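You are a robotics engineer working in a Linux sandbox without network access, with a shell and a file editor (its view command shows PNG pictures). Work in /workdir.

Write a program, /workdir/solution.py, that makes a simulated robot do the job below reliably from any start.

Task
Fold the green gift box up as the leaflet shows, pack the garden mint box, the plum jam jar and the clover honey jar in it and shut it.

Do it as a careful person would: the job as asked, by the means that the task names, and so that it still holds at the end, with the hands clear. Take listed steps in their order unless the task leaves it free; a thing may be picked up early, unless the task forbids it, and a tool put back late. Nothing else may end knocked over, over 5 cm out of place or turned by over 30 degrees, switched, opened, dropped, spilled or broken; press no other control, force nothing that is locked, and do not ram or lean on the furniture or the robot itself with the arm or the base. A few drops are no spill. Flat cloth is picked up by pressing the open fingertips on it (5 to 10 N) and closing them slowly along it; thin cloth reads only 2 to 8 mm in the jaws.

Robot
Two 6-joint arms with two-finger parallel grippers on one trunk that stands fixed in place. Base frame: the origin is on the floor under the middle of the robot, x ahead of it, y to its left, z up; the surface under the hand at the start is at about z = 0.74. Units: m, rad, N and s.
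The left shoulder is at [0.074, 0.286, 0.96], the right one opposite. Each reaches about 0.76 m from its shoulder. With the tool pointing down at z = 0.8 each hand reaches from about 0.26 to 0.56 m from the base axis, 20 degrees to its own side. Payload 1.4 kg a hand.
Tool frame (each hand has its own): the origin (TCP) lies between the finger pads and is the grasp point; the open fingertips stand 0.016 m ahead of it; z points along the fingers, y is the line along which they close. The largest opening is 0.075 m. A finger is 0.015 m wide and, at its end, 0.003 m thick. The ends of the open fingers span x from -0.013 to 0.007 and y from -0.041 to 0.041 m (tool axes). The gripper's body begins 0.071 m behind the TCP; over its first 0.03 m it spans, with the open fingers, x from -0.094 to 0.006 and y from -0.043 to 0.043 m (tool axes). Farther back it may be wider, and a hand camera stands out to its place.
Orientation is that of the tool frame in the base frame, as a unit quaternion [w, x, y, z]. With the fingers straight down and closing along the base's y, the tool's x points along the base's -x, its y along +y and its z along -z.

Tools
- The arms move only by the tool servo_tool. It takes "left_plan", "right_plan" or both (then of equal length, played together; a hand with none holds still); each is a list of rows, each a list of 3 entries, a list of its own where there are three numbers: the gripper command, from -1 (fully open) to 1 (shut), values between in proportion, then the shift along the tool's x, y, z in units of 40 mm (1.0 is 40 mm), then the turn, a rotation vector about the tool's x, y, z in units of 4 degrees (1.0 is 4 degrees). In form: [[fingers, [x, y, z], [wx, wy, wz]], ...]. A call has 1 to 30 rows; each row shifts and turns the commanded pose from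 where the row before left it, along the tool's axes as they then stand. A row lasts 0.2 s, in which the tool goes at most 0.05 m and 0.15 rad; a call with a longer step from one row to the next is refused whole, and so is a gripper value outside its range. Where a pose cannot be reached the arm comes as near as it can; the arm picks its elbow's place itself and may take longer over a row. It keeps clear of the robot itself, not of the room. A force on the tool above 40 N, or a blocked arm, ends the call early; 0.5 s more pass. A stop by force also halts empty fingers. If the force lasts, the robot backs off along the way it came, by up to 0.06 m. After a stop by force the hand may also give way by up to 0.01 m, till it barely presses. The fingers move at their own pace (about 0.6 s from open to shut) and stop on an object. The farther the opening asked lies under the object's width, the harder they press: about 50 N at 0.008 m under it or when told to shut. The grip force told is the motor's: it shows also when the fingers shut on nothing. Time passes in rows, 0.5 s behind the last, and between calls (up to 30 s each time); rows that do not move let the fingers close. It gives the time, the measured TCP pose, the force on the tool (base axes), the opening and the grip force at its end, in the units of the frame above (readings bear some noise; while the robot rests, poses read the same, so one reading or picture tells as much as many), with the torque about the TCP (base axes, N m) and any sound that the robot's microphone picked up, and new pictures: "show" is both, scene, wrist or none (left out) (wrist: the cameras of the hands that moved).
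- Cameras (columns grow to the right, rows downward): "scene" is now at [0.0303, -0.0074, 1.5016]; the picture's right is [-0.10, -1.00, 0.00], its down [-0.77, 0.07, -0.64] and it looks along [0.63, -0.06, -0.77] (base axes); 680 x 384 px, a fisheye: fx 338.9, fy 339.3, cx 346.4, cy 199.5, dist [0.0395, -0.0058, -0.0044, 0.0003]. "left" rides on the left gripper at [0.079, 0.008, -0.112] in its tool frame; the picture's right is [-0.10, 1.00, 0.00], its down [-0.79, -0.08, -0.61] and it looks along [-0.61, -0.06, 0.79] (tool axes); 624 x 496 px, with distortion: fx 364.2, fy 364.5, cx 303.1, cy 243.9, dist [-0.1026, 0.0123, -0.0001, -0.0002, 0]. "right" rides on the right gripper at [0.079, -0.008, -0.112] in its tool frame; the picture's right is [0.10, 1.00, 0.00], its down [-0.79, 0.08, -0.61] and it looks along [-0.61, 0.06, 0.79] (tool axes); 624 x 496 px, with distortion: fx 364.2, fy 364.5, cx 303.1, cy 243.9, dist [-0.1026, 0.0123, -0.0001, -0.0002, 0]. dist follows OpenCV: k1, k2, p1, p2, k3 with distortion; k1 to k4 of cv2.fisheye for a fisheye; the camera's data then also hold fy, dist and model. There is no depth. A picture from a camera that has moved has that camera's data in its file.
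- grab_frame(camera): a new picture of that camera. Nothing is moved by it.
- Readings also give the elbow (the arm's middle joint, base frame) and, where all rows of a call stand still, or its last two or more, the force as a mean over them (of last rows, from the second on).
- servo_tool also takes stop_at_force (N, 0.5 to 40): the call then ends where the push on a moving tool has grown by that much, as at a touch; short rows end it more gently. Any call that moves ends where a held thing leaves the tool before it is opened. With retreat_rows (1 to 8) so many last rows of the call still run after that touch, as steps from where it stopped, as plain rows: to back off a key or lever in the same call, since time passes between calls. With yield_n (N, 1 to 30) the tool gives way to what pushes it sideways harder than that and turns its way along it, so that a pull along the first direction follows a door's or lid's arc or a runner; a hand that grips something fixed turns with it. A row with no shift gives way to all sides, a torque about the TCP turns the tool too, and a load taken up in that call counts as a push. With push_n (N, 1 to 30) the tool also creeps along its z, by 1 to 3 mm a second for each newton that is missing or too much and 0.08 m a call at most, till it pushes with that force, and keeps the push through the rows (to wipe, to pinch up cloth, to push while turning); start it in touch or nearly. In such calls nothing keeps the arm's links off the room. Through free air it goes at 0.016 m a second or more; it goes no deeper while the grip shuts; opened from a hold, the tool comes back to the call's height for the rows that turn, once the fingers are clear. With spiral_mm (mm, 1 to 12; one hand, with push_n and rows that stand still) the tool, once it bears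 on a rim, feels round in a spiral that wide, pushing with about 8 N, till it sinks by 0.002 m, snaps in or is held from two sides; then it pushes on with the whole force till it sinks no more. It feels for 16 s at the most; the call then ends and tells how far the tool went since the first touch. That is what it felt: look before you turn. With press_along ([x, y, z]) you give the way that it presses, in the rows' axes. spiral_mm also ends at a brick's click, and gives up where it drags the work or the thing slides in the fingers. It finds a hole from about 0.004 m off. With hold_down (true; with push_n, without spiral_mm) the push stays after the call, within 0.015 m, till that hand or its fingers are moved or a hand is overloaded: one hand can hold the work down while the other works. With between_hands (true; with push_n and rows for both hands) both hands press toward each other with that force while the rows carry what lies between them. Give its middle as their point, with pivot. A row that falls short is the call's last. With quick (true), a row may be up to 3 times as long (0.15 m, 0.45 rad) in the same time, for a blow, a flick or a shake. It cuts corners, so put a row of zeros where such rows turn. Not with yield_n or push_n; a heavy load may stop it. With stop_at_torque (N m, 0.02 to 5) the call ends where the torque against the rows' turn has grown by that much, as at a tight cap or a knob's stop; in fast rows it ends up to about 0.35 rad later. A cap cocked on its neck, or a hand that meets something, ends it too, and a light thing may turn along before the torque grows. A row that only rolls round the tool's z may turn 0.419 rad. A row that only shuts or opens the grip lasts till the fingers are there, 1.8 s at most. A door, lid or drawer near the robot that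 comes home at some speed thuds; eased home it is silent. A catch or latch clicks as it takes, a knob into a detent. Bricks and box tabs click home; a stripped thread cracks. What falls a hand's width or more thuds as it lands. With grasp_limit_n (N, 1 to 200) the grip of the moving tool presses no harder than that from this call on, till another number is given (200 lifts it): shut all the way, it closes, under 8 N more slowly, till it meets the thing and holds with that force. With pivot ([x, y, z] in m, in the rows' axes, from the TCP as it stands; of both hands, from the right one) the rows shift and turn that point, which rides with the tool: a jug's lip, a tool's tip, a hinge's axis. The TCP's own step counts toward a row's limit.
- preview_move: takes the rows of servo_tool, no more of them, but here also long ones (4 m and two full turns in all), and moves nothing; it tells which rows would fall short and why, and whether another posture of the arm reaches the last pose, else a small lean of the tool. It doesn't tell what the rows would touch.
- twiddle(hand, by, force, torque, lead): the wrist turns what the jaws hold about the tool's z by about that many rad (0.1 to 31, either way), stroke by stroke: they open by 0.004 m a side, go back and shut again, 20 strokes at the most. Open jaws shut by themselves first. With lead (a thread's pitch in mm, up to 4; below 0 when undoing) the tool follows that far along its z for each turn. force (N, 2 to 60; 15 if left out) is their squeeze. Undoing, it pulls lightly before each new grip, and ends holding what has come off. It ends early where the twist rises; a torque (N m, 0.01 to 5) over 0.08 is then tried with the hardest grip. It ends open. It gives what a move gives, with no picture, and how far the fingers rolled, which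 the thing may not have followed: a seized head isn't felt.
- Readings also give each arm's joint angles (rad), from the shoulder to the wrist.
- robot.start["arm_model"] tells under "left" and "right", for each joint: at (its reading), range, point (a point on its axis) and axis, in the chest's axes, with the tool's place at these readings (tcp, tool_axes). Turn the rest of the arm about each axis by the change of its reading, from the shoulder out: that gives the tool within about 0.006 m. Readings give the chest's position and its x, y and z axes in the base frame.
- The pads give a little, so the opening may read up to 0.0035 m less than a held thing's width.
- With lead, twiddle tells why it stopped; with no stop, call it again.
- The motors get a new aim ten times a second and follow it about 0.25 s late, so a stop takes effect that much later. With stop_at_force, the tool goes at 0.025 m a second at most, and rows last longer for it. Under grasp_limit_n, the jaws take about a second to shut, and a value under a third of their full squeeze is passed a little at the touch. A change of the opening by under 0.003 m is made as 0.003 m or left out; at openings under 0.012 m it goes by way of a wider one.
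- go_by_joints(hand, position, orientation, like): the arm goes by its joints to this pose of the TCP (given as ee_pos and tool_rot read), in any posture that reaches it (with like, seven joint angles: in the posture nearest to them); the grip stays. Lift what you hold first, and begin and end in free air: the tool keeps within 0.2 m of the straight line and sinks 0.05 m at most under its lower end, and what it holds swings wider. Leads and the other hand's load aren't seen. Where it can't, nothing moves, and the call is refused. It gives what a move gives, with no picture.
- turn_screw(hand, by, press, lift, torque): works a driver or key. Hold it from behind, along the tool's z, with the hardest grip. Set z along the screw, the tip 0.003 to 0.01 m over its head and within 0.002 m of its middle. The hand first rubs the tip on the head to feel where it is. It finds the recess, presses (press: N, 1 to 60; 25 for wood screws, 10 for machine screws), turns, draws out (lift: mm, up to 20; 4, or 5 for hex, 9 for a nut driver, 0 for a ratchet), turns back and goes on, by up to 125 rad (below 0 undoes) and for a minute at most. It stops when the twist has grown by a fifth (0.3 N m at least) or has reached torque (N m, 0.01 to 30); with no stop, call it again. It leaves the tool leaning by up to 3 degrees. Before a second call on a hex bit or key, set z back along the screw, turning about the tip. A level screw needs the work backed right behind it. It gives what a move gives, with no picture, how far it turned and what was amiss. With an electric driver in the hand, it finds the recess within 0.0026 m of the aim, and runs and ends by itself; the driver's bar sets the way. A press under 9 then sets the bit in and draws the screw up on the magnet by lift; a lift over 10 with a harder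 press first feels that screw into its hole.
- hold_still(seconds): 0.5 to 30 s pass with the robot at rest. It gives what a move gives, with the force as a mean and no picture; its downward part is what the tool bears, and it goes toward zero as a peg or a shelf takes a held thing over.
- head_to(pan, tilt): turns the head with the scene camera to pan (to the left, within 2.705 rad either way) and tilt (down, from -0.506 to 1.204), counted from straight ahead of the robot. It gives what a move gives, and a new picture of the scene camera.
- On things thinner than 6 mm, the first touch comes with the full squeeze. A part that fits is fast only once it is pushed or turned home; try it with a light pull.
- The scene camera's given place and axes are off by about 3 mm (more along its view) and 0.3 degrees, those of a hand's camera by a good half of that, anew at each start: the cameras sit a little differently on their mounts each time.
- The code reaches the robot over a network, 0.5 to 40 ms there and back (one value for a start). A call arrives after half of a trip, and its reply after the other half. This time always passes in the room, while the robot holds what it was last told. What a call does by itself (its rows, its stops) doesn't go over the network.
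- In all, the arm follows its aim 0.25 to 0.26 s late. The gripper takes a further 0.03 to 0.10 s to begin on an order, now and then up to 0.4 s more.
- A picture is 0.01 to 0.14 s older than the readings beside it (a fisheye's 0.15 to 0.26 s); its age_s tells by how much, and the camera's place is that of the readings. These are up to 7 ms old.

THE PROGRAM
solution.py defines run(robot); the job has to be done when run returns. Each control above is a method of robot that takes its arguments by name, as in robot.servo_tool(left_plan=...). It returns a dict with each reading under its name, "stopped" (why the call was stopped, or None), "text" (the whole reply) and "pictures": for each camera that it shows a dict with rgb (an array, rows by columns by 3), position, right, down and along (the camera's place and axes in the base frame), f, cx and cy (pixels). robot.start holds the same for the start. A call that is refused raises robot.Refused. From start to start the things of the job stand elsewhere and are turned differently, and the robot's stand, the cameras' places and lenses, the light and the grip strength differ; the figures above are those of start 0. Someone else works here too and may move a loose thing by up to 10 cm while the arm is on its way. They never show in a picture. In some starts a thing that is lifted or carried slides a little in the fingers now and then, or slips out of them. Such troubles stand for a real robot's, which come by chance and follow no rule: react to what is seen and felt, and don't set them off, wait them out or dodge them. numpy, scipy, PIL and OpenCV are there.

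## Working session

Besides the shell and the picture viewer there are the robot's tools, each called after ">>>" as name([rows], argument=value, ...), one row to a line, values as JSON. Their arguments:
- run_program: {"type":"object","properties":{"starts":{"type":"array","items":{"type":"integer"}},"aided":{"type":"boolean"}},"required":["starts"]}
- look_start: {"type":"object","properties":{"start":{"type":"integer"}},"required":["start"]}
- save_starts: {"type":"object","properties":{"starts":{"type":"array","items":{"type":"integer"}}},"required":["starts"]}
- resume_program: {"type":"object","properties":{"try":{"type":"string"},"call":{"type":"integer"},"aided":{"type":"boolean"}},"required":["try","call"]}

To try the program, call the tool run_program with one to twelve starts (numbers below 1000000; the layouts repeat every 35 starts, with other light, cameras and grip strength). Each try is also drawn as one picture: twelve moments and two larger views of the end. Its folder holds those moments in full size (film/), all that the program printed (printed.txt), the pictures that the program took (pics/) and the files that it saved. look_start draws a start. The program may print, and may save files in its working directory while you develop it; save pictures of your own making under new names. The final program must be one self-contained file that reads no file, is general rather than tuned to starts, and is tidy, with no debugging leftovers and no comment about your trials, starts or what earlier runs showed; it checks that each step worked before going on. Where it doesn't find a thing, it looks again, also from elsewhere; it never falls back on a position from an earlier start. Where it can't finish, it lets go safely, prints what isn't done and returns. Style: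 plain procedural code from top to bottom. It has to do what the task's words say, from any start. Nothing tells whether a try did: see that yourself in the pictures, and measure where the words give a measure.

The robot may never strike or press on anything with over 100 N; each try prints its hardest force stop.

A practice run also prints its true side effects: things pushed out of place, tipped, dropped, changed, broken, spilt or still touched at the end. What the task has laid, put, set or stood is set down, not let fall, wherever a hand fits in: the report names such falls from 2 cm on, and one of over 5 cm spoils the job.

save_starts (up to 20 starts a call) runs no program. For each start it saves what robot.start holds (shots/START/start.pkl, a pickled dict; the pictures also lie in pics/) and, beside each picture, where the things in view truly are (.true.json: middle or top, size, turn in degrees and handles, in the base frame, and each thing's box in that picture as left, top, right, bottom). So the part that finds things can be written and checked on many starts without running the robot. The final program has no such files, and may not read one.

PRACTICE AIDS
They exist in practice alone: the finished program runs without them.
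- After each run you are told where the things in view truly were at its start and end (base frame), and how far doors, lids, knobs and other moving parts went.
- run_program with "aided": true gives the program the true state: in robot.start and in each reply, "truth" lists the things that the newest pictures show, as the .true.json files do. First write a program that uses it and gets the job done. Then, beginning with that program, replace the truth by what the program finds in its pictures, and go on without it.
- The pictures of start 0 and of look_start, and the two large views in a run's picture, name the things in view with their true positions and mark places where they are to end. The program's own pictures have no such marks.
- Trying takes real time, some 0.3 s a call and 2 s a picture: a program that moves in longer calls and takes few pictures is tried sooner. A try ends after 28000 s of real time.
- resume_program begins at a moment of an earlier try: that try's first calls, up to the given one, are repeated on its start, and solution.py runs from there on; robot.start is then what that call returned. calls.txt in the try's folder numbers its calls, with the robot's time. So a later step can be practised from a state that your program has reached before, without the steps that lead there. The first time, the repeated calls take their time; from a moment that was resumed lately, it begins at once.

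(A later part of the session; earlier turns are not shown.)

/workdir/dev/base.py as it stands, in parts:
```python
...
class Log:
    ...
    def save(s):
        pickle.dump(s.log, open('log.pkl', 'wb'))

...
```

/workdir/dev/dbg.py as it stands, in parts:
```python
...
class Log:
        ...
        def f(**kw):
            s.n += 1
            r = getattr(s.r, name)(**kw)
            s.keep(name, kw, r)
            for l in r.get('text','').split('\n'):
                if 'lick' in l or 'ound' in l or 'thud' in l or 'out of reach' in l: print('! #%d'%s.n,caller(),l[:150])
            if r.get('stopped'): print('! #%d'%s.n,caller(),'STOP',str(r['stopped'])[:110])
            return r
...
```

```bash
cd /workdir/dev && cat items.py
```

```text
# ---------------------------------------------------------------- finding the gifts
def ramp(values, low, high):
    return np.clip((values - low) / (high - low), 0, 1)
def lid_pattern(x, y):
    """a disc that stands out on each of four sides"""
    r = np.hypot(x, y)
    lid = (share(r < 21) + share((r > 15) & (r < 21))) / 2
    return [lid - share((r > 23) & (r < 31) & (x * cos(a) + y * sin(a) > 0.6 * r)) for a in range(0, 360, 90)]
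def mint_pattern(x, y):
    """a leaf on one half of the top, and the other half brighter and white"""
    leaf, top = np.hypot(x - 18, y + 2.5), (np.abs(x) < 35) & (np.abs(y) < 22.5)
    white, around = top & (x < 0), (np.abs(x + 17.5) < 23) & (np.abs(y) < 28)
    return [share(leaf < 9) - share(top & (leaf > 14) & (leaf < 26)), share(white) - (share(around & ~white) + share(top & ~white)) / 2, share(white)]
def mint_looks(green, yellow, light):
    leaf = ramp(2 * green + yellow, 0.1, 0.6) * ramp(green, 0.15, 0.28) * ramp(light, 0.42, 0.32)
    return [2 * leaf, 5 * np.clip(light, 0.05, 0.6), (yellow < -0.05) * (np.abs(green - 0.2) < 0.15)]
def plum_looks(green, yellow, light):
    return [ramp(-green - yellow, 0.15, 0.65) * (green < -0.05)] * 4
def honey_looks(green, yellow, light):
    bright, dull = ramp(light + yellow - green, -0.22, 0.4) * ramp(green, -0.1, -0.03), ramp(yellow, 0.2, 0.45) * ramp(green, -0.22, -0.14)
    return [np.maximum(bright, dull)] * 4
# height at which it is sought (mm), its looks from how much greener, yellower and lighter than the table a place is, pattern, turns, least score
LOOKS = {'garden mint box': (26, mint_looks, mint_pattern, range(0, 360, 8), 0.5),
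         'plum jam jar': (34, plum_looks, lid_pattern, [0], 0.3),
         'clover honey jar': (34, honey_looks, lid_pattern, [0], 0.17)}
def find_item(name, view, near=vec(0.45, -0.18), span=0.3, packed=False):
    """gives the place of the item's foot and its turn, or None"""
    height, looks, pattern, turns, least = LOOKS[name]
    colours, known = from_above(view, vec(0.55, S['side'] + 0.41, TABLE), 50, 0.008)
    if not (known & wooden(*colours)).any():
        return None
    centre, wood = vec(*near[:2], TABLE + 0.004 + height / 1000), np.percentile(colours[:, known & wooden(*colours)], 40, 1)
    for cell in (0.003, 0.001):
        cells = int((span + 0.045) / cell)
        colours, known = from_above(view, centre, cells, cell)
        red, green, blue = colours - wood[:, None, None]
        card = cv2.dilate(cv2.erode(np.uint8(green - red > 0.4), np.ones([int(0.024 / cell)] * 2)), np.ones([int(0.03 / cell)] * 2))
        known &= (np.maximum(red, green) > -0.7) & (green - red < 0.55) & (card == 0)
        known &= (np.abs(local(level_grid(centre, cells, cell))[..., :2]) < [104, 66]).all(2) == packed
        maps = [image * known for image in looks(green - red, green - blue, green)]
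        centre, yaw, score = best_match(maps, pattern, 54, centre, cell, turns, int(0.045 / cell))
        span, turns = 0.006, np.arange(yaw - 8, yaw + 9, 2) if len(turns) > 1 else turns
    S['score'] = score #DEV
    return (centre - UP * height / 1000, yaw) if score > max(least, 0.35 * packed) else None

# ---------------------------------------------------------------- packing the gifts
# place in the box, leans of the hand that the box allows, fingertips above the foot and beyond the middle, nudge toward the back wall (mm), squeeze
GRASPS = {'garden mint box': ((36, 7), (36, 24), 13, 6, 0, 14),
          'plum jam jar': ((-17, 22), (50,), 24, 7, 18, 30),
          'clover honey jar': ((-44, -12), (32,), 22, 5, 0, 30)}
def azimuths_at(p):
    """the ways that the right hand's camera may face at this place, the easiest first"""
    return np.degrees(np.arctan2(*(shoulder('right') - p)[1::-1])) + np.array(sorted(range(-120, 121, 15), key=abs))
def clear_of_box(p, R):
    hull = local(p + HULL @ R.T)[:, :2]
    return (np.abs(hull) > [125, 90]).any(1).all() and (np.abs(hull - [115, 55]) > 40).any(1).all()
def clearance(name, p, azimuth, lean, width):
    """how far (mm) the open fingers at this item stay from the nearest other gift, and which that is"""
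    gaps = [(5, None)]
    for rest in S['nearby'].keys() - {name}:
        (foot, yaw), mint = S['nearby'][rest], rest == 'garden mint box'
        thick = 3 + 0.35 * max(0, (26 if mint else 38) - (p[2] - foot[2]) * 1000) / cos(lean)
        for along in (-0.018, 0, 0.018) if mint else (0,):
            u, v, _ = (foot + vec(cos(yaw), sin(yaw), 0) * along - p) @ turn(UP, azimuth) * 1000
            gaps.append((np.hypot(max(abs(u + 5) - 35, 0), max(width / 2 - abs(v), abs(v) - width / 2 - thick, 0)) - 22, rest))
    return min(gaps, key=lambda gap: gap[0])
def grasp_for(name, foot, yaw):
    """for taking the item: the fingertips' place, the hand's azimuth, lean and opening, and how far beyond the middle it grips"""
    (_, y), leans, up, farthest, _, _ = GRASPS[name]
    choices = []
    for lean in (*leans, 12, 0, -12, -24):
        clear_of_lid = 50 - 92 * cos(lean) + 66 * sin(lean)
        beyond = min(farthest, clear_of_lid - y) if lean in leans else 0
        for azimuth in (yaw, yaw + 180) if name == 'garden mint box' else azimuths_at(foot):
            p, R = foot + vec(-cos(azimuth) * beyond, -sin(azimuth) * beyond, up) / 1000, hand(azimuth, azimuth, lean)
            reach = ease('right', [(p, R), (p + UP * 0.06, R)])
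            for width in (70, 60, 52) if clear_of_box(p, R) else ():
                room = max(-8, clearance(name, p, azimuth, lean, width)[0])
                choices.append((min(reach, 5 * reach) + 0.04 * (lean in leans) + 0.015 * room + 0.003 * width, p, azimuth, lean, width, beyond))
    check(choices, 'the %s stands too near the box' % name)
    return max(choices, key=lambda choice: choice[0])[1:]
def in_the_way(name):
    """the gift that hinders taking this one and is itself easier to take, if any"""
    room, rest = clearance(name, *grasp_for(name, *S['nearby'][name])[:4])
    return rest if room < 0 and clearance(rest, *grasp_for(rest, *S['nearby'][rest])[:4])[0] > room else None
def look_closely(name, foot, yaw, swings):
    """the right hand's camera looks for the item around that place, facing as for the grasp but for one of these swings"""
    azimuth = grasp_for(name, foot, yaw)[1]
    turns = [hand(azimuth + swing, azimuth + swing, lean) for swing in swings for lean in (10, 20, 30, 40, 50, 0, -12)]
    travel('right', easiest('right', [[(foot + UP * 0.034 - R[:, 2] * 0.09 + UP * 0.03 * abs(R[2, 0]), R, 75, NONE)] for R in turns])[0])
    return find_item(name, snap('right'), foot, 0.1)
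def seek(name):
    """finds the item outside the box from the head, also turned aside, and then from near by; notes it and its neighbours"""
    for pan, swings in ((-0.1, [0]), (-0.7, [30, -30]), (0.3, [-45, 45])):
        park('right')
        read(S['robot'].head_to(pan=pan, tilt=1.0))
        wait(0.5)
        view = snap('scene')
        found = find_item(name, view)
        places = {rest: find_item(rest, view, found[0], 0.09) for rest in GRASPS if found and rest not in S['packed'] | {name}}
        S['nearby'] = {rest: place for rest, place in places.items() if place}
        read(S['robot'].head_to(pan=0.1, tilt=1.0))
        for _ in range(3):
            before, found = found, found and look_closely(name, *found, swings)
            if found and np.linalg.norm(found[0] - before[0]) < 0.017:
                S['nearby'][name] = (found[0] + before[0]) / 2, found[1]
                return True
    return False
def free_spot(height, lean):
    """a pose over the bare table at which the hand can set its item down and take it up again leaning more"""
    centre = vec(0.4, -0.2, TABLE)
    room = cv2.distanceTransform(np.uint8(wooden(*from_above(snap('scene'), centre, 60, 0.004)[0])), cv2.DIST_L2, 3) * 0.004
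    inner = np.s_[40:81:4, 20:93:4]
    spots = level_grid(centre, 60, 0.004)[inner][room[inner] > 0.058]
    choices = [[(p + UP * (height + lift), hand(azimuth, azimuth, degrees)) for lift, degrees in ((0, lean), (0.06, lean), (0, 30))]
               for p in sorted(spots, key=lambda p: np.linalg.norm(p - centre)) for azimuth in azimuths_at(p)[::2]]
    choices = [keys for keys in choices if all(clear_of_box(*key) for key in keys)]
    check(choices, 'there is no free spot on the table')
    return easiest('right', choices)[0]
def set_down(p, R, nudge=NONE):
    """lowers the held item till it stands; tells whether the fingertips came down to that place"""
    h = 'right'
    move(h, [(p + UP * 0.047, R, 0, NONE)], speed=90)
    settle(h)
    move(h, [(p + UP * 0.014, R, 0, NONE), (p + UP * 0.011 + nudge, R, 0, NONE), (p + nudge, R, 0, -3 * UP)], speed=40, rest=2)
    if S[h]['force'][2] < 3:
        bear(h, 6)
    return tip(h)[0][2] - p[2] < 0.017
def release_item():
    h = 'right'
    p, R = ease_off(h)
    move(h, [(p, R, S[h]['width'] + 9, NONE)], rest=2, grasp_limit_n=200)
    move(h, [(p + UP * height - R[:, 2] * [back, back, 0], R, None, NONE) for height, back in ((0.028, 0.008), (0.088, 0.025))])
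def move_item(name, aside=False):
    """stands the item in the box, or else on a free spot, as when the hand had to take it otherwise than the box allows; tells whether it is in the box"""
    h, ((x, y), leans, _, _, nudge, squeeze) = 'right', GRASPS[name]
    foot, yaw = S['nearby'][name]
    p, azimuth, lean, width, beyond = grasp_for(name, foot, yaw)
    R, into_box = hand(azimuth, azimuth, lean), lean in leans and not aside
    travel(h, (p + UP * 0.075, R, 70, NONE))
    move(h, [(p + UP * 0.04, R, width, NONE)])
    settle(h)
    seen = find_item(name, snap(h), foot, 0.06)
    if seen and np.linalg.norm(seen[0] - foot) > 0.015 and np.linalg.norm(S.get('doubted', NONE) - foot) > 0.01:
        S['doubted'] = foot
        move(h, [(p + UP * 0.09, R, 70, NONE)])
        return False
    move(h, [(p, R, width, NONE)], speed=50)
    check(tip(h)[0][2] - p[2] < 0.01, 'something is in the way at the %s' % name)
    settle(h, 4, 2)
    move(h, [(p, R, 0, NONE)], rest=5, grasp_limit_n=squeeze)
    check(35 < S[h]['width'] < 53, 'the %s is not in the hand' % name)
    p, y = tip(h)[0], y + beyond
    def over(x, y, height):
        return pose((x, y, (p[2] - foot[2]) * 1000 + 2 + height), hand(-90, -90, lean), 0)
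    def bring(*keys):
        move(h, keys, speed=110)
        check(S[h]['width'] > 30, 'the %s has slipped out' % name)
    try:
        bring((p + UP * 0.055, R, 0, NONE))
        if into_box:
            bring(over(155, -15, 85), over(x, y - 4, 85))
            look()
            bring(over(x, y - 4, 85))
            stands = any(set_down(*over(x, y + shift, 0)[:2], world((0, nudge, 0)) - world(NONE)) for shift in (0, -7, 7))
        else:
            spot, turned = free_spot(p[2] - foot[2], lean)
            bring((spot + UP * 0.065, turned, 0, NONE))
            stands = set_down(spot, turned)
        check(stands, 'the %s finds no room' % name)
    except RuntimeError:
        if S[h]['width'] > 30:
            here, turned = ease_off(h)
            move(h, [(vec(*here[:2], p[2] + 0.09), turned, 0, NONE), (p + UP * 0.09, R, 0, NONE)])
            set_down(p, R)
            release_item()
        raise
    release_item()
    if into_box:
        move(h, [over(170, -20, 90)[:2] + (None, NONE)])
    return into_box
def pack(name):
    set_in = False
    for _ in range(5):
        look()
        if set_in or not seek(name):
            break
        look()
        neighbour = in_the_way(name)
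        if not neighbour:
            set_in = move_item(name)
        elif seek(neighbour):
            move_item(neighbour, aside=True)
    park('right')
    view = look()[0]
    check(find_item(name, view, world(NONE), 0.075, packed=True) or set_in and not find_item(name, view), 'the %s is not in the box' % name)
    S['packed'].add(name)
def pack_all():
    park('left')
    for name in GRASPS:
        persist(pack, name, hands=['right'])
    stand_by('left')
```

```bash
cd /workdir/dev && python3 - <<'E'
from PIL import Image
import glob
fs=sorted(glob.glob('../runs/101_start57/pics/8*'))
print([f.split('/')[-1] for f in fs if f.endswith('png')][:30])
a=Image.open([f for f in fs if f.endswith('scene.png') and int(f.split('/')[-1][:3])>=830][0])
a=a.resize((1360,768),Image.LANCZOS); a.save('t.jpg',quality=90)
E
```

```text
['807_scene.png', '810_scene.png', '811_scene.png', '814_scene.png', '816_scene.png', '817_scene.png', '820_right.png', '821_scene.png', '829_right.png', '838_scene.png', '856_scene.png', '859_scene.png', '860_scene.png', '863_scene.png', '865_scene.png', '866_scene.png', '869_scene.png', '871_scene.png', '872_scene.png', '875_scene.png', '877_scene.png', '878_scene.png', '881_scene.png', '896_scene.png', '897_right.png', '898_scene.png']
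```

View /workdir/dev/t.jpg

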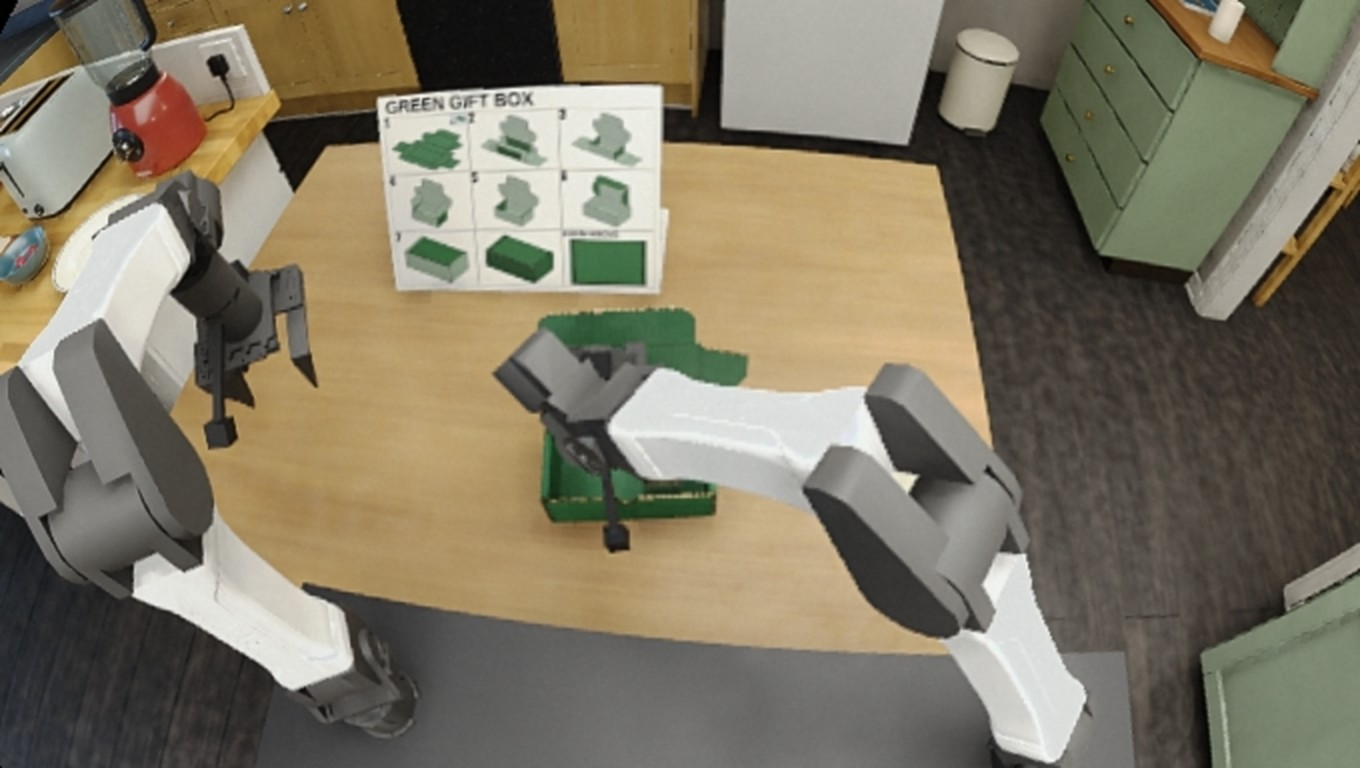

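```bash
cd /workdir/dev && cat dr.py | head -30; cat t38.py t39.py; python3 - <<'E'
from PIL import Image
a=Image.open('../runs/101_start57/pics/865_scene.png')
b=a.crop((380,170,560,340)).resize((900,850),Image.LANCZOS); 
c=Image.new('RGB',(1580,850)); c.paste(b,(0,0)); c.paste(a,(900,0)); c.save('t.jpg',quality=90)
E
```

```text
# dr.py RUN n1 n2 ... : pictures of these calls with the model as it stood after the look
import sys,pickle
exec(''.join(open('/workdir/dev/'+f).read() for f in ('arm.py','vis.py','see.py','table.py')))
from lg import load,rgb
np.set_printoptions(suppress=True,linewidth=200,precision=3)
class R0:
    def __init__(s,st): s.start=st
def start(run):
    log=load(run); begin(R0(pickle.load(open('/workdir/shots/%d/start.pkl'%(int(run.split('start')[1])%35),'rb')))) if len(log[0][3]['pictures'])<3 else begin(R0(dict(log[0][3],pictures={c:rgb(p) for c,p in log[0][3]['pictures'].items()}))); return log
def draw(view,reach=3,size=620):
    im=view['rgb'][:,:,::-1].copy(); turns,shifts=panels_in_room(); C,A,_=camera_pose(view)
    W=np.einsum('nij,nj->ni',turns[EDGE_PANEL],EDGE_POINT/1000)+shifts[EDGE_PANEL]; U=project(view,(W-C)@A)
    if view['camera']=='scene':
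        lo,hi=U.min(0)-15,U.max(0)+15; k=min(size/(hi-lo)[0],size*.795/(hi-lo)[1]); o=(lo+hi)/2*k-[size/2,size*.4]
    else: k=size/624; o=np.zeros(2)
    im=cv2.warpAffine(im,np.array([[k,0,-o[0]],[0,k,-o[1]]]),(size,int(size*.795)),flags=cv2.INTER_CUBIC)
    pt=lambda u:tuple(int(v) for v in np.clip(np.rint(u*k-o),-999,9999))
    for u in U: cv2.circle(im,pt(u),1,(255,0,0),-1)
    P,_,g,of,_=match_edges(view,reach,turns,shifts,EDGE_PANEL>=0)
    if len(P):
      for u,e in zip(project(view,(P+g*(of/(g*g).sum(1))[:,None]-C)@A),of): cv2.circle(im,pt(u),1,(0,255,255) if abs(e)<1.2 else (0,0,255),-1)
    return im if view['camera']=='scene' else im[::-1,::-1].copy()
def sheet(ims,n=3):
    while len(ims)%n and len(ims)>n: ims.append(ims[0]*0)
    cv2.imwrite('t.jpg',np.vstack([np.hstack(ims[i:i+n]) for i in range(0,len(ims),n)]),[1,90])
if __name__=='__main__':
    import os
    ims=[]
    for a in sys.argv[1:]:
        if '_' in a: log=start(a); continue
import glob,os
from dr import *
out=[]
for r in sorted(glob.glob('/workdir/runs/*_start*')):
    b=os.path.basename(r)
    if int(b[:3])<89 or not os.path.exists(r+'/log.pkl'): continue
    log=start(b); T={}
    for n,name,kw,d in log:
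        at=d['at'].split(':')[0]
        if not d['pictures']: continue
        for t in d.get('truth',[]): T[t['name']]=t
        if name=='grab_frame' and at in('look_closely','move_item','seek'):
            c,p=next(iter(d['pictures'].items()))
            if at=='move_item' and c=='scene': continue
            out.append(dict(tag='%s#%d'%(b[9:],n),lay=int(b[9:])%35,at=at,cam=c,pic=p,known=d['known'],eye={h:S[h]['eye'] for h in SIDE},truth={t['name']:t for t in d.get('truth',[])}))
pickle.dump(out,open('items2.pkl','wb')); print(len(out))
from dr import *
from multiprocessing import Pool
cv2.setNumThreads(1)
exec(open(sys.argv[1]).read())
SIDEY=[-516,-512,-464,-540,-512,-460,-412,-360,-464,-464,-412,-412,-412,-540,-464,-364,-464,-408,-412,-540,-460,-512,-360,-464,-412,-512,-360,-368,-364,-460,-368,-464,-364,-416,-408]
D=pickle.load(open('items2.pkl','rb'))
def one(o):
    KNOWN[:]=o['known']; S.update(left={},right={},side=SIDEY[o['lay']]/1000,edge=0.25); R=[]
    for h in SIDE: S[h]['eye']=o['eye'][h]
    v=as_view(o['cam'],rgb(o['pic']))
    for name in LOOKS:
        t=o['truth'].get(name)
        if not t: continue
        c=vec(*t['centre'])
        if (np.abs(local(c)[:2])<[100,60]).all(): continue
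        C,A,_=camera_pose(v); u=project(v,(c+UP*.015-C)@A)
        if o['cam']=='right' and (abs(u[0]-312)>90 or u[1]<35 or u[1]>200): continue
        S['score']=0
        r=find_item(name,v,*((vec(.45,-.18),.3) if o['cam']=='scene' else (c,.1 if o['at']=='look_closely' else .06)))
        R.append((name[:4],o['at'][:4],o['tag'],round(float(S['score']),2),round(np.linalg.norm((r[0]-c)[:2])*1000) if r else 999))
    return R
R=sum(Pool(8).map(one,D),[])
for k in sorted({r[:2] for r in R}):
    q=[r[2:] for r in R if r[:2]==k]; ok=[r for r in q if r[2]<15]
    print(*k,len(q),'score',np.percentile([r[1] for r in ok],[0,10,50]).round(2),'err',np.percentile([r[2] for r in ok],[50,90]),'none',sum(r[2]==999 for r in q),'bad',[r for r in q if 15<=r[2]<999][:7],sum(15<=r[2]<999 for r in q))
```

View /workdir/dev/t.jpg

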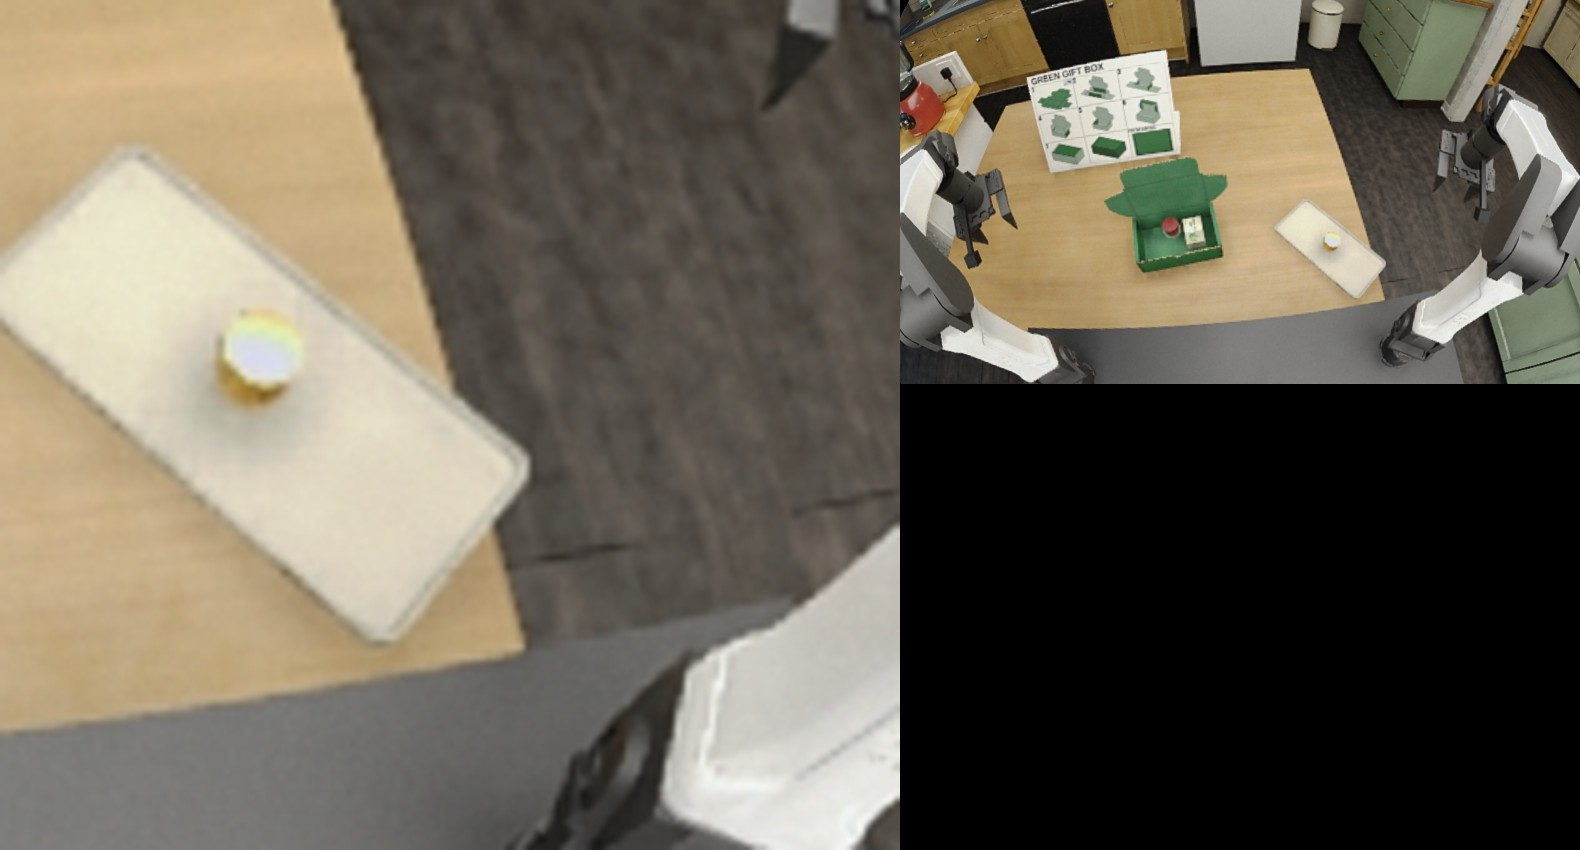

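```bash
cd /workdir/dev && cat table.py
```

```text
# ---------------------------------------------------------------- finding the blank and calibrating on it
def park(h):
    travel(h, (vec(0.34, 0.47 * SIDE[h], 0.96), hand(180 + 25 * SIDE[h], 180 + 30 * SIDE[h], 15), 75, NONE))
def find_blank():
    for pan in (0.1, 0.6, -0.5):
        read(S['robot'].head_to(pan=pan, tilt=1.0))
        wait(0.5)
        views = [snap('scene')]
        KNOWN[:3] = 0.47 * np.cos(pan + 0.35), 0.47 * np.sin(pan + 0.35), -np.pi / 2
        search_box(views, 0.216, 0.018, 170, 10)
        if search_box(views, 0.015, 0.005, 9, 3) > 0.75:
            DOUBT[:] = fit(views, (8, 4, 3, 2), loosen({}))[0]
            return
    raise RuntimeError('the flat box is not to be seen')
def in_free_air(h, q):
    p, R = fk(h, q)
    hull = p + R @ TIP + HULL @ R.T
    return (hull > [0.21, -0.62, TABLE + 0.1]).all() and (hull < [0.6, 0.62, 1.3]).all() and (hull[:, 1] * SIDE[h] > -0.32).all() and p[0] > 0.27
def go_to_viewpoint(h, dice):
    """takes the hand to one more posture from which its camera sees the blank"""
    for _ in range(9000):
        R = hand(*dice.uniform([0, 0, 0], [360, 360, 55]))
        camera = world(dice.uniform([-110, -40, 0], [110, 150, 0])) - R @ S[h]['eye'][1][:, 2] * dice.uniform(0.25, 0.42)
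        p = camera - R @ S[h]['eye'][0]
        q = reading_for(h, p, R)[0]
        if margin_at(h, (p + R @ TIP, R)) > 0.15 and q[2] > 0.85 and all(in_free_air(h, between) for between in np.linspace(q, S[h]['q'], 10)[:-1]):
            travel(h, (p + R @ TIP, R, 75, NONE))
            return
    raise RuntimeError('the %s camera finds no view of the blank' % h)
def calibrate(h, count):
    """learns from pictures of the flat blank how the arm and its camera truly stand"""
    dice = np.random.default_rng(count)
    for _ in range(3):
        look()
        views = [snap('scene')]
        for _ in range(count):
            go_to_viewpoint(h, dice)
            views.append(snap(h))
        while not all(in_free_air(h, q) for q in np.linspace(S[h]['q'], S[h]['parked'], 10)[1:-1]):
            go_to_viewpoint(h, dice)
        park(h)
        before = KNOWN[:3].copy()
        look()
        if np.abs((KNOWN[:3] - before) / [0.002, 0.002, 0.01]).max() < 1:
            break
    prior, doubt = loosen({}), DOUBT.copy()
    for view in views:
        unsure = DOUBT[SLOT[view['camera']], SLOT[view['camera']]].trace() > 0.002
        DOUBT[:] = fit([view], (45, 30, 20, 12, 8, 5, 3, 2) if unsure else (16, 12, 8, 5, 3, 2), KNOWN.copy())[0]
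    DOUBT[:] = doubt
    DOUBT[:], agree = fit(views, (4, 3, 2, 2), prior)
    if agree < 40 * count:
        raise RuntimeError('the %s camera does not make out the blank' % h)

# ---------------------------------------------------------------- the table and the tray
def level_grid(centre, cells, cell):
    return centre + np.mgrid[-cells:cells + 1, -cells:cells + 1, 0:1][..., 0].transpose(1, 2, 0) * cell
def from_above(view, centre, cells, cell):
    """the logarithms of red, green and blue on a level grid around a point (rows along x, columns along y), and where they are known"""
    C, A, _ = camera_pose(view)
    rays = (level_grid(centre, cells, cell) - C) @ A
    image = pick(view['rgb'], project(view, rays))
    return np.log(np.float32(image) + 8).transpose(2, 0, 1), image.any(2) & (rays[..., 2] > 0.55 * np.linalg.norm(rays, axis=2))
def best_match(maps, pattern, size, centre, cell, turns, margin=1):
    """slides and turns a pattern, a function of x and y in mm, over maps; gives its best place, turn and score"""
    n, best = int(size / cell / 1000), (None, 0, -np.inf)
    x, y = np.mgrid[-n:n + 1, -n:n + 1] * cell * 1000
    for yaw in turns:
        kernels = pattern(x * cos(yaw) + y * sin(yaw), y * cos(yaw) - x * sin(yaw))
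        scores = [cv2.filter2D(np.float32(image), -1, np.float32(kernel), borderType=cv2.BORDER_CONSTANT) for image, kernel in zip(maps, kernels)]
        least = np.min(scores, 0)
        score = (least + np.minimum(scores, 2 * least).mean(0))[margin:-margin, margin:-margin] / 2
        if score.max() > best[2]:
            best = centre + cell * vec(*(np.array(np.unravel_index(score.argmax(), score.shape)) - len(score) // 2), 0), yaw, score.max()
    return best
def share(mask):
    return mask / mask.sum()
def survey_table():
    """gives the x of the table's front edge, the x to which the room behind the box's place reaches, and the y of the table's right edge"""
    (red, green, blue), _ = from_above(snap('scene'), vec(0.5, 0.1, TABLE), 160, 0.004)
    wood, middle = wooden(red, green, blue), np.s_[60:261, 60:261]
    bright = green > np.median(green[middle][wood[middle]]) - 0.35
    free = (wood & bright | (green - red > -0.07) & (green - blue > 0.2))[60:261]
    near = np.flatnonzero(free[:88, 85:235].mean(1) < 0.3).max(initial=0)
    far = 113 + np.flatnonzero(free[113:, 167:218].mean(1) < 0.8).min(initial=88)
    side = np.flatnonzero(free[60:160, :135].mean(0) < 0.1).max(initial=0)
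    return 0.1 + 0.004 * near, 0.1 + 0.004 * far, -0.54 + 0.004 * side
def tray_pattern(x, y):
    beyond = np.maximum(np.abs(x) - 65, np.abs(y) - 135)
    return [(share((beyond < 0) & (beyond > -22)) - share((beyond > 0) & (beyond < 22))) / 2]
def find_tray(view, near=vec(0.45, -0.2, 0), span=0.36):
    """gives the middle of the tray at the height of its rim and its turn, or None"""
    centre, turns = vec(*near[:2], TABLE + 0.011), range(0, 180, 5)
    for cell in (0.005, 0.002):
        (red, green, blue), known = from_above(view, centre, int(span / cell), cell)
        wood = wooden(red, green, blue)
        if not wood.any():
            return None
        grey = np.clip(4 - 6 * (red - blue) / np.percentile((red - blue)[wood], 60), -1, 1)
        grey = np.where(green - red > 0.15, -1, grey) * (known & (green > np.median(green[wood]) - 0.6))
        centre, yaw, score = best_match([grey], tray_pattern, 175, centre, cell, turns)
        span, turns = 0.19, np.arange(yaw - 4, yaw + 4.1)
    return (centre, yaw) if score > 0.5 else None
def slide_tray(tray, goal):
    """the right hand takes the tray by a long rim and slides its middle to that y, unless it finds that the tray has been moved"""
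    h, (centre, yaw), choices = 'right', tray, []
    for lean, side, along in itertools.product((0, 20, 40), (1, -1), (90, -90)):
        R = hand(yaw + along, yaw + along, lean)
        p = centre + side * vec(cos(yaw), sin(yaw), 0) * 0.067 + UP * (0.007 * sin(lean) - 0.006)
        end, off = p + [0, goal - centre[1], 0], UP * 0.07 - R[:, 2] * 0.05
        choices.append([(place, R, 34, NONE) for place in (p + off, p, end, end + off)])
    above, (p, R, _, _), (end, *_), away = easiest(h, choices)
    travel(h, above)
    seen = find_tray(snap(h), centre, 0.26)
    if seen and np.linalg.norm(seen[0] - centre) > 0.015:
        park(h)
        seen = find_tray(snap('scene'))
        if not seen or np.linalg.norm(seen[0] - centre) > 0.01:
            return
        travel(h, above)
    move(h, [(p + UP * 0.018, R, 34, NONE)])
    settle(h)
    move(h, [(p, R, 34, -3 * UP)], speed=30)
    press = -UP * bear(h, 6)
    move(h, [(p, R, 0, press)], rest=5, grasp_limit_n=35)
    if S[h]['width'] > 1.5:
        move(h, [(end, R, 0, press + [0, 3 * np.sign(end[1] - p[1]), 0])], speed=50)
        p = end
    move(h, [(p, R, 24, NONE)], rest=2, grasp_limit_n=200)
    move(h, [(p + away[0] - end, R, 24, NONE)])
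    park(h)
def blank_points(place, points):
    return points @ rz(place[2]).T / 1000 + [*place[:2], TABLE]
def tray_gap(tray, shift, points):
    """how near these points come to the tray when it is shifted that far to the left"""
    within = np.abs((points - tray[0] - [0, shift, 0]) @ turn(UP, tray[1]))[:, :2] - [0.065, 0.135]
    return np.linalg.norm(np.maximum(within, 0), axis=1).min()
def clear_the_way(places):
    """slides the tray to the right if the blank would come near it at any of these places; the less far, the nearer the table's edge is"""
    swept = np.vstack([blank_points(place, EDGE_POINT[EDGE_CUT]) for place in places])
    for _ in range(4):
        tray = find_tray(snap('scene'))
        if tray is None:
            return
        (_, y, _), yaw = tray
        room = y - 0.135 * abs(cos(yaw)) - 0.065 * abs(sin(yaw)) - S['side']
        if tray_gap(tray, 0, swept) > (0.045 if room > 0.02 else 0.028):
            return
        least, best = (next(shift for shift in np.arange(0.02, 1, 0.005) if tray_gap(tray, -shift, swept) > gap) for gap in (0.038, 0.06))
        S.setdefault('tray', y)
        slide_tray(tray, y - np.clip(room, least, best))
def put_tray_back():
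    """slides the tray back to where it stood, as far as the box leaves room"""
    box = world(np.mgrid[-100:101:20, -60:61:20, 0:1].reshape(3, -1).T)
    for _ in range(4):
        tray = find_tray(snap('scene'))
        check(tray, 'the tray is not to be seen')
        way = S['tray'] - tray[0][1]
        shift = next((shift for shift in np.arange(0, way, 0.004) if tray_gap(tray, shift, box) < 0.02), way)
        if abs(shift) < 0.015:
            break
        slide_tray(tray, tray[0][1] + shift)
    check(abs(way) < 0.05, 'the tray is not back at its place')
def drag_blank(goal):
    """two fingertips press on the flat blank and take it to its place, stretch by stretch"""
    spots = np.c_[np.mgrid[-200:201:20, -100:260:20].reshape(2, -1).T, np.full(378, CARD)]
    flat = [i for i, name in enumerate(NAMES) if name not in S['bent']]
    spots = spots[np.isin([panel_at(spots[:, :2] + 18 * vec(cos(a), sin(a))) for a in range(0, 360, 45)], flat).all(0)]
    for tries in range(9):
        look()
        way = goal - KNOWN[:3]
        way[2] = (way[2] + np.pi) % (2 * np.pi) - np.pi
        if np.abs(way / [0.008, 0.015, 0.07]).max() < max(1, tries / 3):
            return
        places = np.linspace(KNOWN[:3], KNOWN[:3] + way / max(1, abs(way[2]) / 0.65), 6)
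        paths, keys = np.array([blank_points(place, spots) for place in places]), {}
        for h in SIDE:
            distance = np.linalg.norm((paths - shoulder(h))[..., :2], axis=2)
            fault = np.max([max(0.3, S['edge'] + 0.03) - paths[..., 0], distance - 0.57, 0.27 - distance, 0 * distance], axis=(0, 1))
            aside = np.minimum(SIDE[h] * (paths[..., 1] - places[:, 1:2]), 0.12).min(0)
            k = np.argmax(aside - 10 * fault - 0.2 * np.linalg.norm(spots, axis=1) / 1000)
            path, (x, y, _) = paths[:, k], shoulder(h) - paths[3, k]
            R = hand(*np.degrees([np.arctan2(y, x)] * 2), np.interp(distance[:, k].max(), [0.36, 0.57], [0, 40]))
            pull = 4 * (path[-1] - path[0]) / np.linalg.norm(path[-1] - path[0])
            keys[h] = [(p + UP * 0.007 * max(0, -R[2, 0]), R, 0, pull) for p in path]
            travel(h, (path[0] + UP * 0.08, R, 0, NONE))
        before = KNOWN[:2].copy()
        look(*SIDE)
        if np.linalg.norm(KNOWN[:2] - before) < 0.012:
            move_both(*[[(p + UP * 0.012, R, 0, NONE)] for p, R, _, _ in (keys[h][0] for h in SIDE)])
            move_both(*[[(*keys[h][0][:3], -press * UP) for press in (4, 10)] for h in SIDE], speed=30)
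            for h in SIDE:
                if S[h]['force'][2] < 10:
                    bear(h, 10)
            move_both(*[[(p, R, 0, pull + S[h]['aim'][3]) for p, R, _, pull in keys[h]] for h in SIDE], speed=50)
            for h in 2 * list(SIDE):
                settle(h, 6, 1)
            move_both(*[[(p + UP * lift, R, 0, NONE) for lift in (0, 0.09)] for p, R, _, _ in (keys[h][-1] for h in SIDE)])
            KNOWN[:3] = places[-1]
        for h in SIDE:
            park(h)
    raise RuntimeError('the blank cannot be brought to a working place')
def workplace(offset):
    """the place for folding, turned by so many degrees from the left arm's line"""
    return vec(S['x'], 0.17, np.arctan2(-0.13, S['x'] - 0.06) + np.radians(offset))
def lay_out():
    for h in SIDE:
        park(h)
        S[h]['parked'] = S[h]['q']
    find_blank()
    for h in SIDE:
        calibrate(h, 7)
    S['edge'], far, S['side'] = survey_table()
    S['x'] = max(np.clip(far - 0.3, 0.355, 0.375), S['edge'] + 0.075)
    goal = workplace(-71) - [0, 0.02, 0]
    persist(clear_the_way, [*np.linspace(KNOWN[:3], goal, 6), workplace(-60), workplace(-46)], hands=['right'])
    persist(drag_blank, goal)
    read(S['robot'].head_to(pan=0.1, tilt=1.0))
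    for h in SIDE:
        calibrate(h, 10)
```

```bash
cd /workdir/dev && cat lid.py main.py stages.py mk
```

```text
# ---------------------------------------------------------------- wings, tuck flap and lid
LID_PLACE = vec(0.415, 0.17, -np.pi / 2)
def hold_for_lid(h):
    stand_by(h, 40)
    grip_side(h, *((-12, 30) if h == 'right' else (-16, 46)))
    carry(h, LID_PLACE)
def fold_wing(h):
    """shut fingertips sweep the wing in, while the other hand holds the opposite wall"""
    name, most = h + ' wing', 166
    hold_for_lid(other(h))
    for _ in range(3):
        first = angle(name)
        travel(h, on_wing(h, min(first, 60), 22, 0, 100))
        look(h, expect={'lid': 0})
        move(h, [on_wing(h, min(first, 60), 22, 0, 80), on_wing(h, min(first, 60), 22, 0)])
        settle(h, 2.5)
        move(h, [on_wing(h, a) for a in np.linspace(first, most, 12)], speed=70)
        settle(h, 2.5, 2)
        wait(6)
        truth() #DEV
        move(h, [on_wing(h, a, push=0) for a in (140, 115, 95)] + [on_wing(h, 80, 20, 0, 60), on_wing(h, 45, 20, 0, 100)])
        look(h, expect={name: 95})
        if angle(name) > 89:
            break
        most = 173
    check(angle(name) > 85, 'the %s does not stay in' % name)
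    stand_by(h)
    release_side(other(h))
    stand_by(other(h))
def fold_wings():
    for h in SIDE:
        persist(fold_wing, h, creases=[[h + ' wing']])
def tuck_point(x, lid, tuck, d, off=0):
    a = lid + tuck
    return lid_point(x, lid, 114.4) + vec(0, off * cos(a) - d * sin(a), d * cos(a) + off * sin(a))
def on_tuck(lid, tuck, width, force=NONE, out=0, off=0):
    """the right hand with the tuck flap between its jaws"""
    return pose(tuck_point(45 + out * sin(65), lid, tuck, 24 + out * cos(65), off), turn([1, 0, 0], lid + tuck) @ hand(0, 0, 65), width, force)
def above_tuck(tuck, push=0, gap=0):
    """the left hand's shut fingertips on the outside of the upright lid's tuck flap"""
    return finger('left', tuck_point(35, -2, tuck, 42, 2 + gap), hand(-90, -90, 30), 0, [1, 0, 0], vec(0, 0.2 - cos(tuck), -sin(tuck)) * push)
def grip_tuck():
    h, width = 'right', np.interp(angle('tuck'), (0, 60), (50, 32))
    travel(h, pose((190, 40, 250), hand(0, 0, 50), width))
    travel(h, on_tuck(angle('lid'), angle('tuck'), width, out=90))
    look(h, expect={name: angle(name) for name in ('lid', 'tuck')})
    lid, tuck = angle('lid'), angle('tuck')
    move(h, [on_tuck(lid, tuck, width, out=55)])
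    settle(h, 2.5)
    move(h, [on_tuck(lid, tuck, width)], speed=70)
    settle(h)
    move(h, [on_tuck(lid, tuck, 0)], rest=5, grasp_limit_n=40)
    check(1 < S[h]['width'] < 8, 'the tuck flap is not in the hand')
    return lid, tuck
def fold_tuck():
    """the right hand bends the tuck flap level, and the left one pushes it on till it stays well bent"""
    h, (lid, tuck) = 'right', grip_tuck()
    move(h, [on_tuck(lid, tuck, 0, (0, 0, -7))] + [on_tuck(-2, max(a, tuck), 0, (0, 2, -7)) for a in (15, 40, 65, 92)], speed=90)
    travel('left', pose((-170, 0, 230), hand(-90, -90, 30), 0))
    look(expect={'lid': 0, 'tuck': 88})
    move('left', [above_tuck(90, gap=45), above_tuck(90, gap=12)])
    settle('left', 2.5)
    move('left', [above_tuck(90, 4)], speed=40)
    truth() #DEV
    move(h, [on_tuck(-2, 92, 16, off=6)], rest=2, grasp_limit_n=200)
    move(h, [on_tuck(-2, 92, 16, out=30, off=6), on_tuck(-2, 86, 16, out=62), pose((190, 30, 210), hand(0, 0, 55), 40)], speed=70)
    truth() #DEV
    move('left', [above_tuck(a, 5) for a in (98, 107)], speed=40)
    settle('left', 3, 2)
    wait(2)
    truth() #DEV
    move('left', [above_tuck(a, gap=gap) for a, gap in ((95, 0), (70, 5), (60, 30))] + [pose((-170, 0, 230), hand(-90, -90, 30), 0)])
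    stand_by('left')
    look(*SIDE, expect={'lid': 2, 'tuck': 60})
    check(angle('tuck') > 45, 'the tuck flap does not stay bent')
def tip_lid():
    """the right hand pulls the lid forward by its tuck flap, which breaks the lid's crease in"""
    h, (lid, tuck) = 'right', grip_tuck()
    move(h, [on_tuck(lid, tuck, 0, (0, 0, -7))] + [on_tuck(a, b, 0, (0, -f, -g)) for a, b, f, g in ((8, 60, 3, 7), (18, 56, 3, 6), (28, 51, 1, 5), (35, 45, 0, 4))], speed=70)
    settle(h, 3)
    truth() #DEV
    move(h, [on_tuck(20, 60, 0)], rest=0)
    move(h, [on_tuck(20, 60, 26, off=6)], rest=2, grasp_limit_n=200)
    move(h, [on_tuck(20, 60, 26, out=40, off=6), on_tuck(20, 52, 26, out=80), on_tuck(20, 40, 26, out=100)])
    look(h, expect={'lid': 14, 'tuck': 60})
    check(angle('lid') > 5, 'the lid does not stay tipped')
def astride(lid, tuck, roll, width, push=0, draw=0, gap=0):
    """the right hand astride the lid's front crease, its front finger on the tuck flap"""
    a = lid + tuck
    force = vec(0, -cos(a), -sin(a)) * push + vec(0, -sin(a), cos(a)) * draw
    return finger('right', tuck_point(3, lid, tuck, 33, 3 + gap), turn([1, 0, 0], roll) @ hand(0, 0, 50), width, [0, -1, 0], force)
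def on_top(lid, roll, width, press=0, gap=0):
    """the same hand with its rear finger on the lid"""
    return finger('right', lid_point(3, lid, 75, 3 + gap), turn([1, 0, 0], roll) @ hand(0, 0, 50), width, [0, 1, 0], -vec(0, cos(lid), sin(lid)) * press)
def backstop(gap, push=0, out=0):
    """the left hand's shut fingers behind the back wall"""
    return pose((-10 - out, 68 + gap, 36), turn([1, 0, 0], -11) @ hand(180, 180, 20), 0, (0, -push, 0))
def guide_tuck_in():
    """the right hand tips the lid and guides its tuck flap in behind the front wall, while the left one keeps the box from sliding"""
    h, lid, tuck = 'right', angle('lid'), angle('tuck')
    travel(h, pose(tuck_point(130, lid, tuck, 32, 50), hand(0, 0, 55), 44))
    look(h)
    move(h, [astride(lid, tuck, 8, 42, gap=22), astride(lid, tuck, 6, 42, gap=8)])
    settle(h)
    move(h, [astride(max(lid, a), max(tuck, b), 6, 42, push) for a, b, push in ((0, 0, 0), (26, 70, 1), (35, 78, 2))], speed=50)
    settle(h, 2.5, 2)
    travel('left', pose((-190, 50, 90), hand(180, 180, 30), 0))
    look('left', expect={'lid': max(lid, 32), 'tuck': 80})
    move('left', [backstop(14, out=150), backstop(14, out=40), backstop(8)])
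    settle('left')
    move('left', [backstop(0)], speed=40)
    for a, b, roll, width, push, draw, back in ((42, 87, 15, 41, 3.5, 0, 1), (48, 99, 25, 40, 5, 1, 3), (54, 111, 30, 40, 6, 3, 4.5),
                                                (61, 113, 30, 40, 6, 5, 5.5), (70, 108, 28, 46, 4.5, 6, 4.5)):
        move_both([backstop(0, back)], [astride(max(a, lid + 2), b, roll, width, push, draw)], speed=50)
        settle(h, 2.5, 2)
        truth() #DEV
    move_both([backstop(0, 1)], [on_top(76, 14, 54, 7)], speed=40, grasp_limit_n=200)
    move_both([backstop(0)], [on_top(83, 4, 72, 8)], speed=40)
    truth() #DEV
    move('left', [backstop(12), backstop(14, out=150), pose((-190, 50, 110), hand(180, 180, 30), 0)])
def lid_is_down():
    """seen from the side, no green stands over the box"""
    travel('right', pose((200, 0, 150), hand(0, 0, 35), 75))
    believe({'lid': 90, 'tuck': 88})
    view = look('right')[1]
    C, A, _ = camera_pose(view)
    if_open = world([[lid_point(-80, degrees, s) for s in range(85, 111, 5)] for degrees in range(0, 82, 3)])
    return np.median(pick(view['green'], project(view, (if_open - C) @ A)), 1).max() < 0.2
def shut_lid():
    h = 'right'
    if angle('lid') < 6:
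        if np.abs((LID_PLACE - KNOWN[:3]) / [0.02, 0.03, 0.15]).max() > 1:
            hold_for_lid('left')
            release_side('left')
            stand_by('left')
        tip_lid()
    if angle('lid') < 75:
        guide_tuck_in()
    else:
        travel(h, on_top(angle('lid'), 0, 75, 0, 90))
        look(h)
        move(h, [on_top(angle('lid'), 0, 75, 0, 8)])
    move(h, [on_top(91, 0, 75, 12)], speed=30)
    bear(h, 15)
    wait(8)
    move(h, [on_top(90, 0, 75, 0, 5), on_top(90, 0, 75, 0, 90)])
    park('left')
    check(lid_is_down(), 'the lid is not shut')
def close_lid():
    persist(fold_tuck, creases=[['lid', 'tuck']])
    persist(shut_lid, creases=[['lid', 'tuck']])
def tidy_up():
    for h in SIDE:
        park(h)
    if 'tray' in S:
        persist(put_tray_back, hands=['right'])

# ---------------------------------------------------------------- the job
STEPS = (('laying the blank out', lay_out), ('bending the flaps', bend_flaps), ('folding the back ears', fold_back_ears),
         ('raising the front wall', fold_front), ('folding the front ears', fold_front_ears),
         ('raising the back wall and locking the right wall', fold_right_side), ('locking the left wall', fold_left_side),
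         ('packing the gifts', pack_all), ('folding the wings', fold_wings), ('shutting the lid', close_lid), ('tidying up', tidy_up))
def run(robot):
    begin(robot)
    for done, (_, step) in enumerate(STEPS):
        try:
            step()
        except (RuntimeError, robot.Refused) as trouble:
            print('Stopped, as %s. Not done: %s.' % (trouble, ', '.join(words for words, _ in STEPS[done:])))
            for h in SIDE:
                try:
                    withdraw(h)
                except (RuntimeError, robot.Refused) as trouble:
                    print('The %s hand could not back off fully, as %s.' % (h, trouble))
            return
    print('The box is folded, packed and shut.')
STAGES=[('lay',lay_out),('flaps',bend_flaps),('ears',fold_back_ears),('front',fold_front),('fears',fold_front_ears),('right',fold_right_side),('left',fold_left_side),('pack',pack_all),('wings',fold_wings),('lid',close_lid),('tidy',tidy_up)]
#!/usr/bin/env python3
# mk LASTSTAGE [MARK RUN...]
import sys,os,glob,pickle,re
os.chdir('/workdir/dev')
src=''.join(open(f).read() for f in ['arm.py','vis.py','see.py','table.py','fold.py','items.py','lid.py','dbg.py','stages.py'] if os.path.exists(f))
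src+='\nLAST=%r\n'%sys.argv[1]
if len(sys.argv)>2:
    R={}
    for pat in sys.argv[3:]:
      for run in sorted(glob.glob('/workdir/runs/'+pat+'*')):
        m=re.findall(r'MARK %s (\d+)'%sys.argv[2],open(run+'/out.txt').read())
        if not m: continue
        n=int(m[-1])+int(open(run+'/calls.txt').read().strip().split('\n')[-1].split()[0])-pickle.load(open(run+'/log.pkl','rb'))[-1][0]
        R[sys.argv[2],run]=pickle.load(open(run+'/marks.pkl','rb'))[sys.argv[2]]
        print('resume',os.path.basename(run),n)
    src+='\nRESUME=%r\n'%R
open('/workdir/solution.py','w').write(src); compile(src,'s','exec')
```

```bash
cd /workdir/dev && tail -22 ../runs/101_start61/out.txt | cut -c1-200; ls ../runs/101_start61/film | tail -4; cat t42.py; python3 - <<'E'
from PIL import Image
import glob
fs=sorted(glob.glob('../runs/101_start61/pics/*scene.png'),key=lambda f:int(f.split('/')[-1].split('_')[0]))
a=Image.open(fs[1]); b=Image.open(fs[-1])
c=Image.new('RGB',(1360,384)); c.paste(a,(0,0)); c.paste(b,(680,0)); c.save('t.jpg',quality=90)
E
```

```text
   m #1164 ease_off:3  r [210.5   9.3 134.1] err [-1. -0.  1.] F [-1.  1.  0.] w 40.0 0.1
   m #1165 withdraw:4  r [210.8   8.8 133.6] err [-1. -1.  1.] F [-1.  1.  0.] w 60.1 0.2
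   m #1166 withdraw:9  r [217.1   3.2 164.1] err [-2. -3. -3.] F [-0. -1. -2.] w 60.1 0.0
   m #1167 withdraw:9  r [225.4   1.7 188.8] err [-1. -2. -2.] F [ 1. -0. -1.] w 60.1 0.0
   m #1168 withdraw:9  r [225.7   1.4 188.7] err [-0. -2. -2.] F [-0. -0. -2.] w 60.1 0.1
L #1171 persist:18 416 170 -89 err 7 -2 -1 251/4,168/5  | rfe=90 ri=93 rt=86 ro=90 rbe=90 F=89 B=91 rw=100 lfe=90 lid=91 lo=90 lt=88 li=91 lbe=90 tuck=88 lw=98
tray scene (array([ 0.442, -0.087,  0.751]), np.float64(56.0)) [[0.44, -0.082, 0.745], 57.0]
Traceback (most recent call last):
  File "solution.py", line 1666, in run
    f(); mark(name)
    ~^^
  File "solution.py", line 1579, in tidy_up
    persist(put_tray_back, hands=['right'])
    ~~~~~~~^^^^^^^^^^^^^^^^^^^^^^^^^^^^^^^^
  File "solution.py", line 793, in persist
    return step(*arguments)
  File "solution.py", line 704, in put_tray_back
    check(abs(way) < 0.05, 'the tray is not back at its place')
    ~~~~~^^^^^^^^^^^^^^^^^^^^^^^^^^^^^^^^^^^^^^^^^^^^^^^^^^^^^^
  File "solution.py", line 106, in check
    raise RuntimeError(trouble)
RuntimeError: the tray is not back at its place
08_1272s.png
09_1307s.png
10_1342s.png
11_1350s.png
from dr import *
import dr
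data=pickle.load(open('surv.pkl','rb'))
for n,(run,k,p) in data.items():
    KNOWN[:]=k; v=as_view('scene',rgb(p)); dr.snap=lambda c:v
    old=re.search(r'\ntable \[(.*?)\]',open('/workdir/runs/%s/out.txt'%run).read())[1].split()
    r=survey_table(); print(n,np.round((r[:2]-vec(*old))*1000),round(r[2]*1000),end='; ')
```

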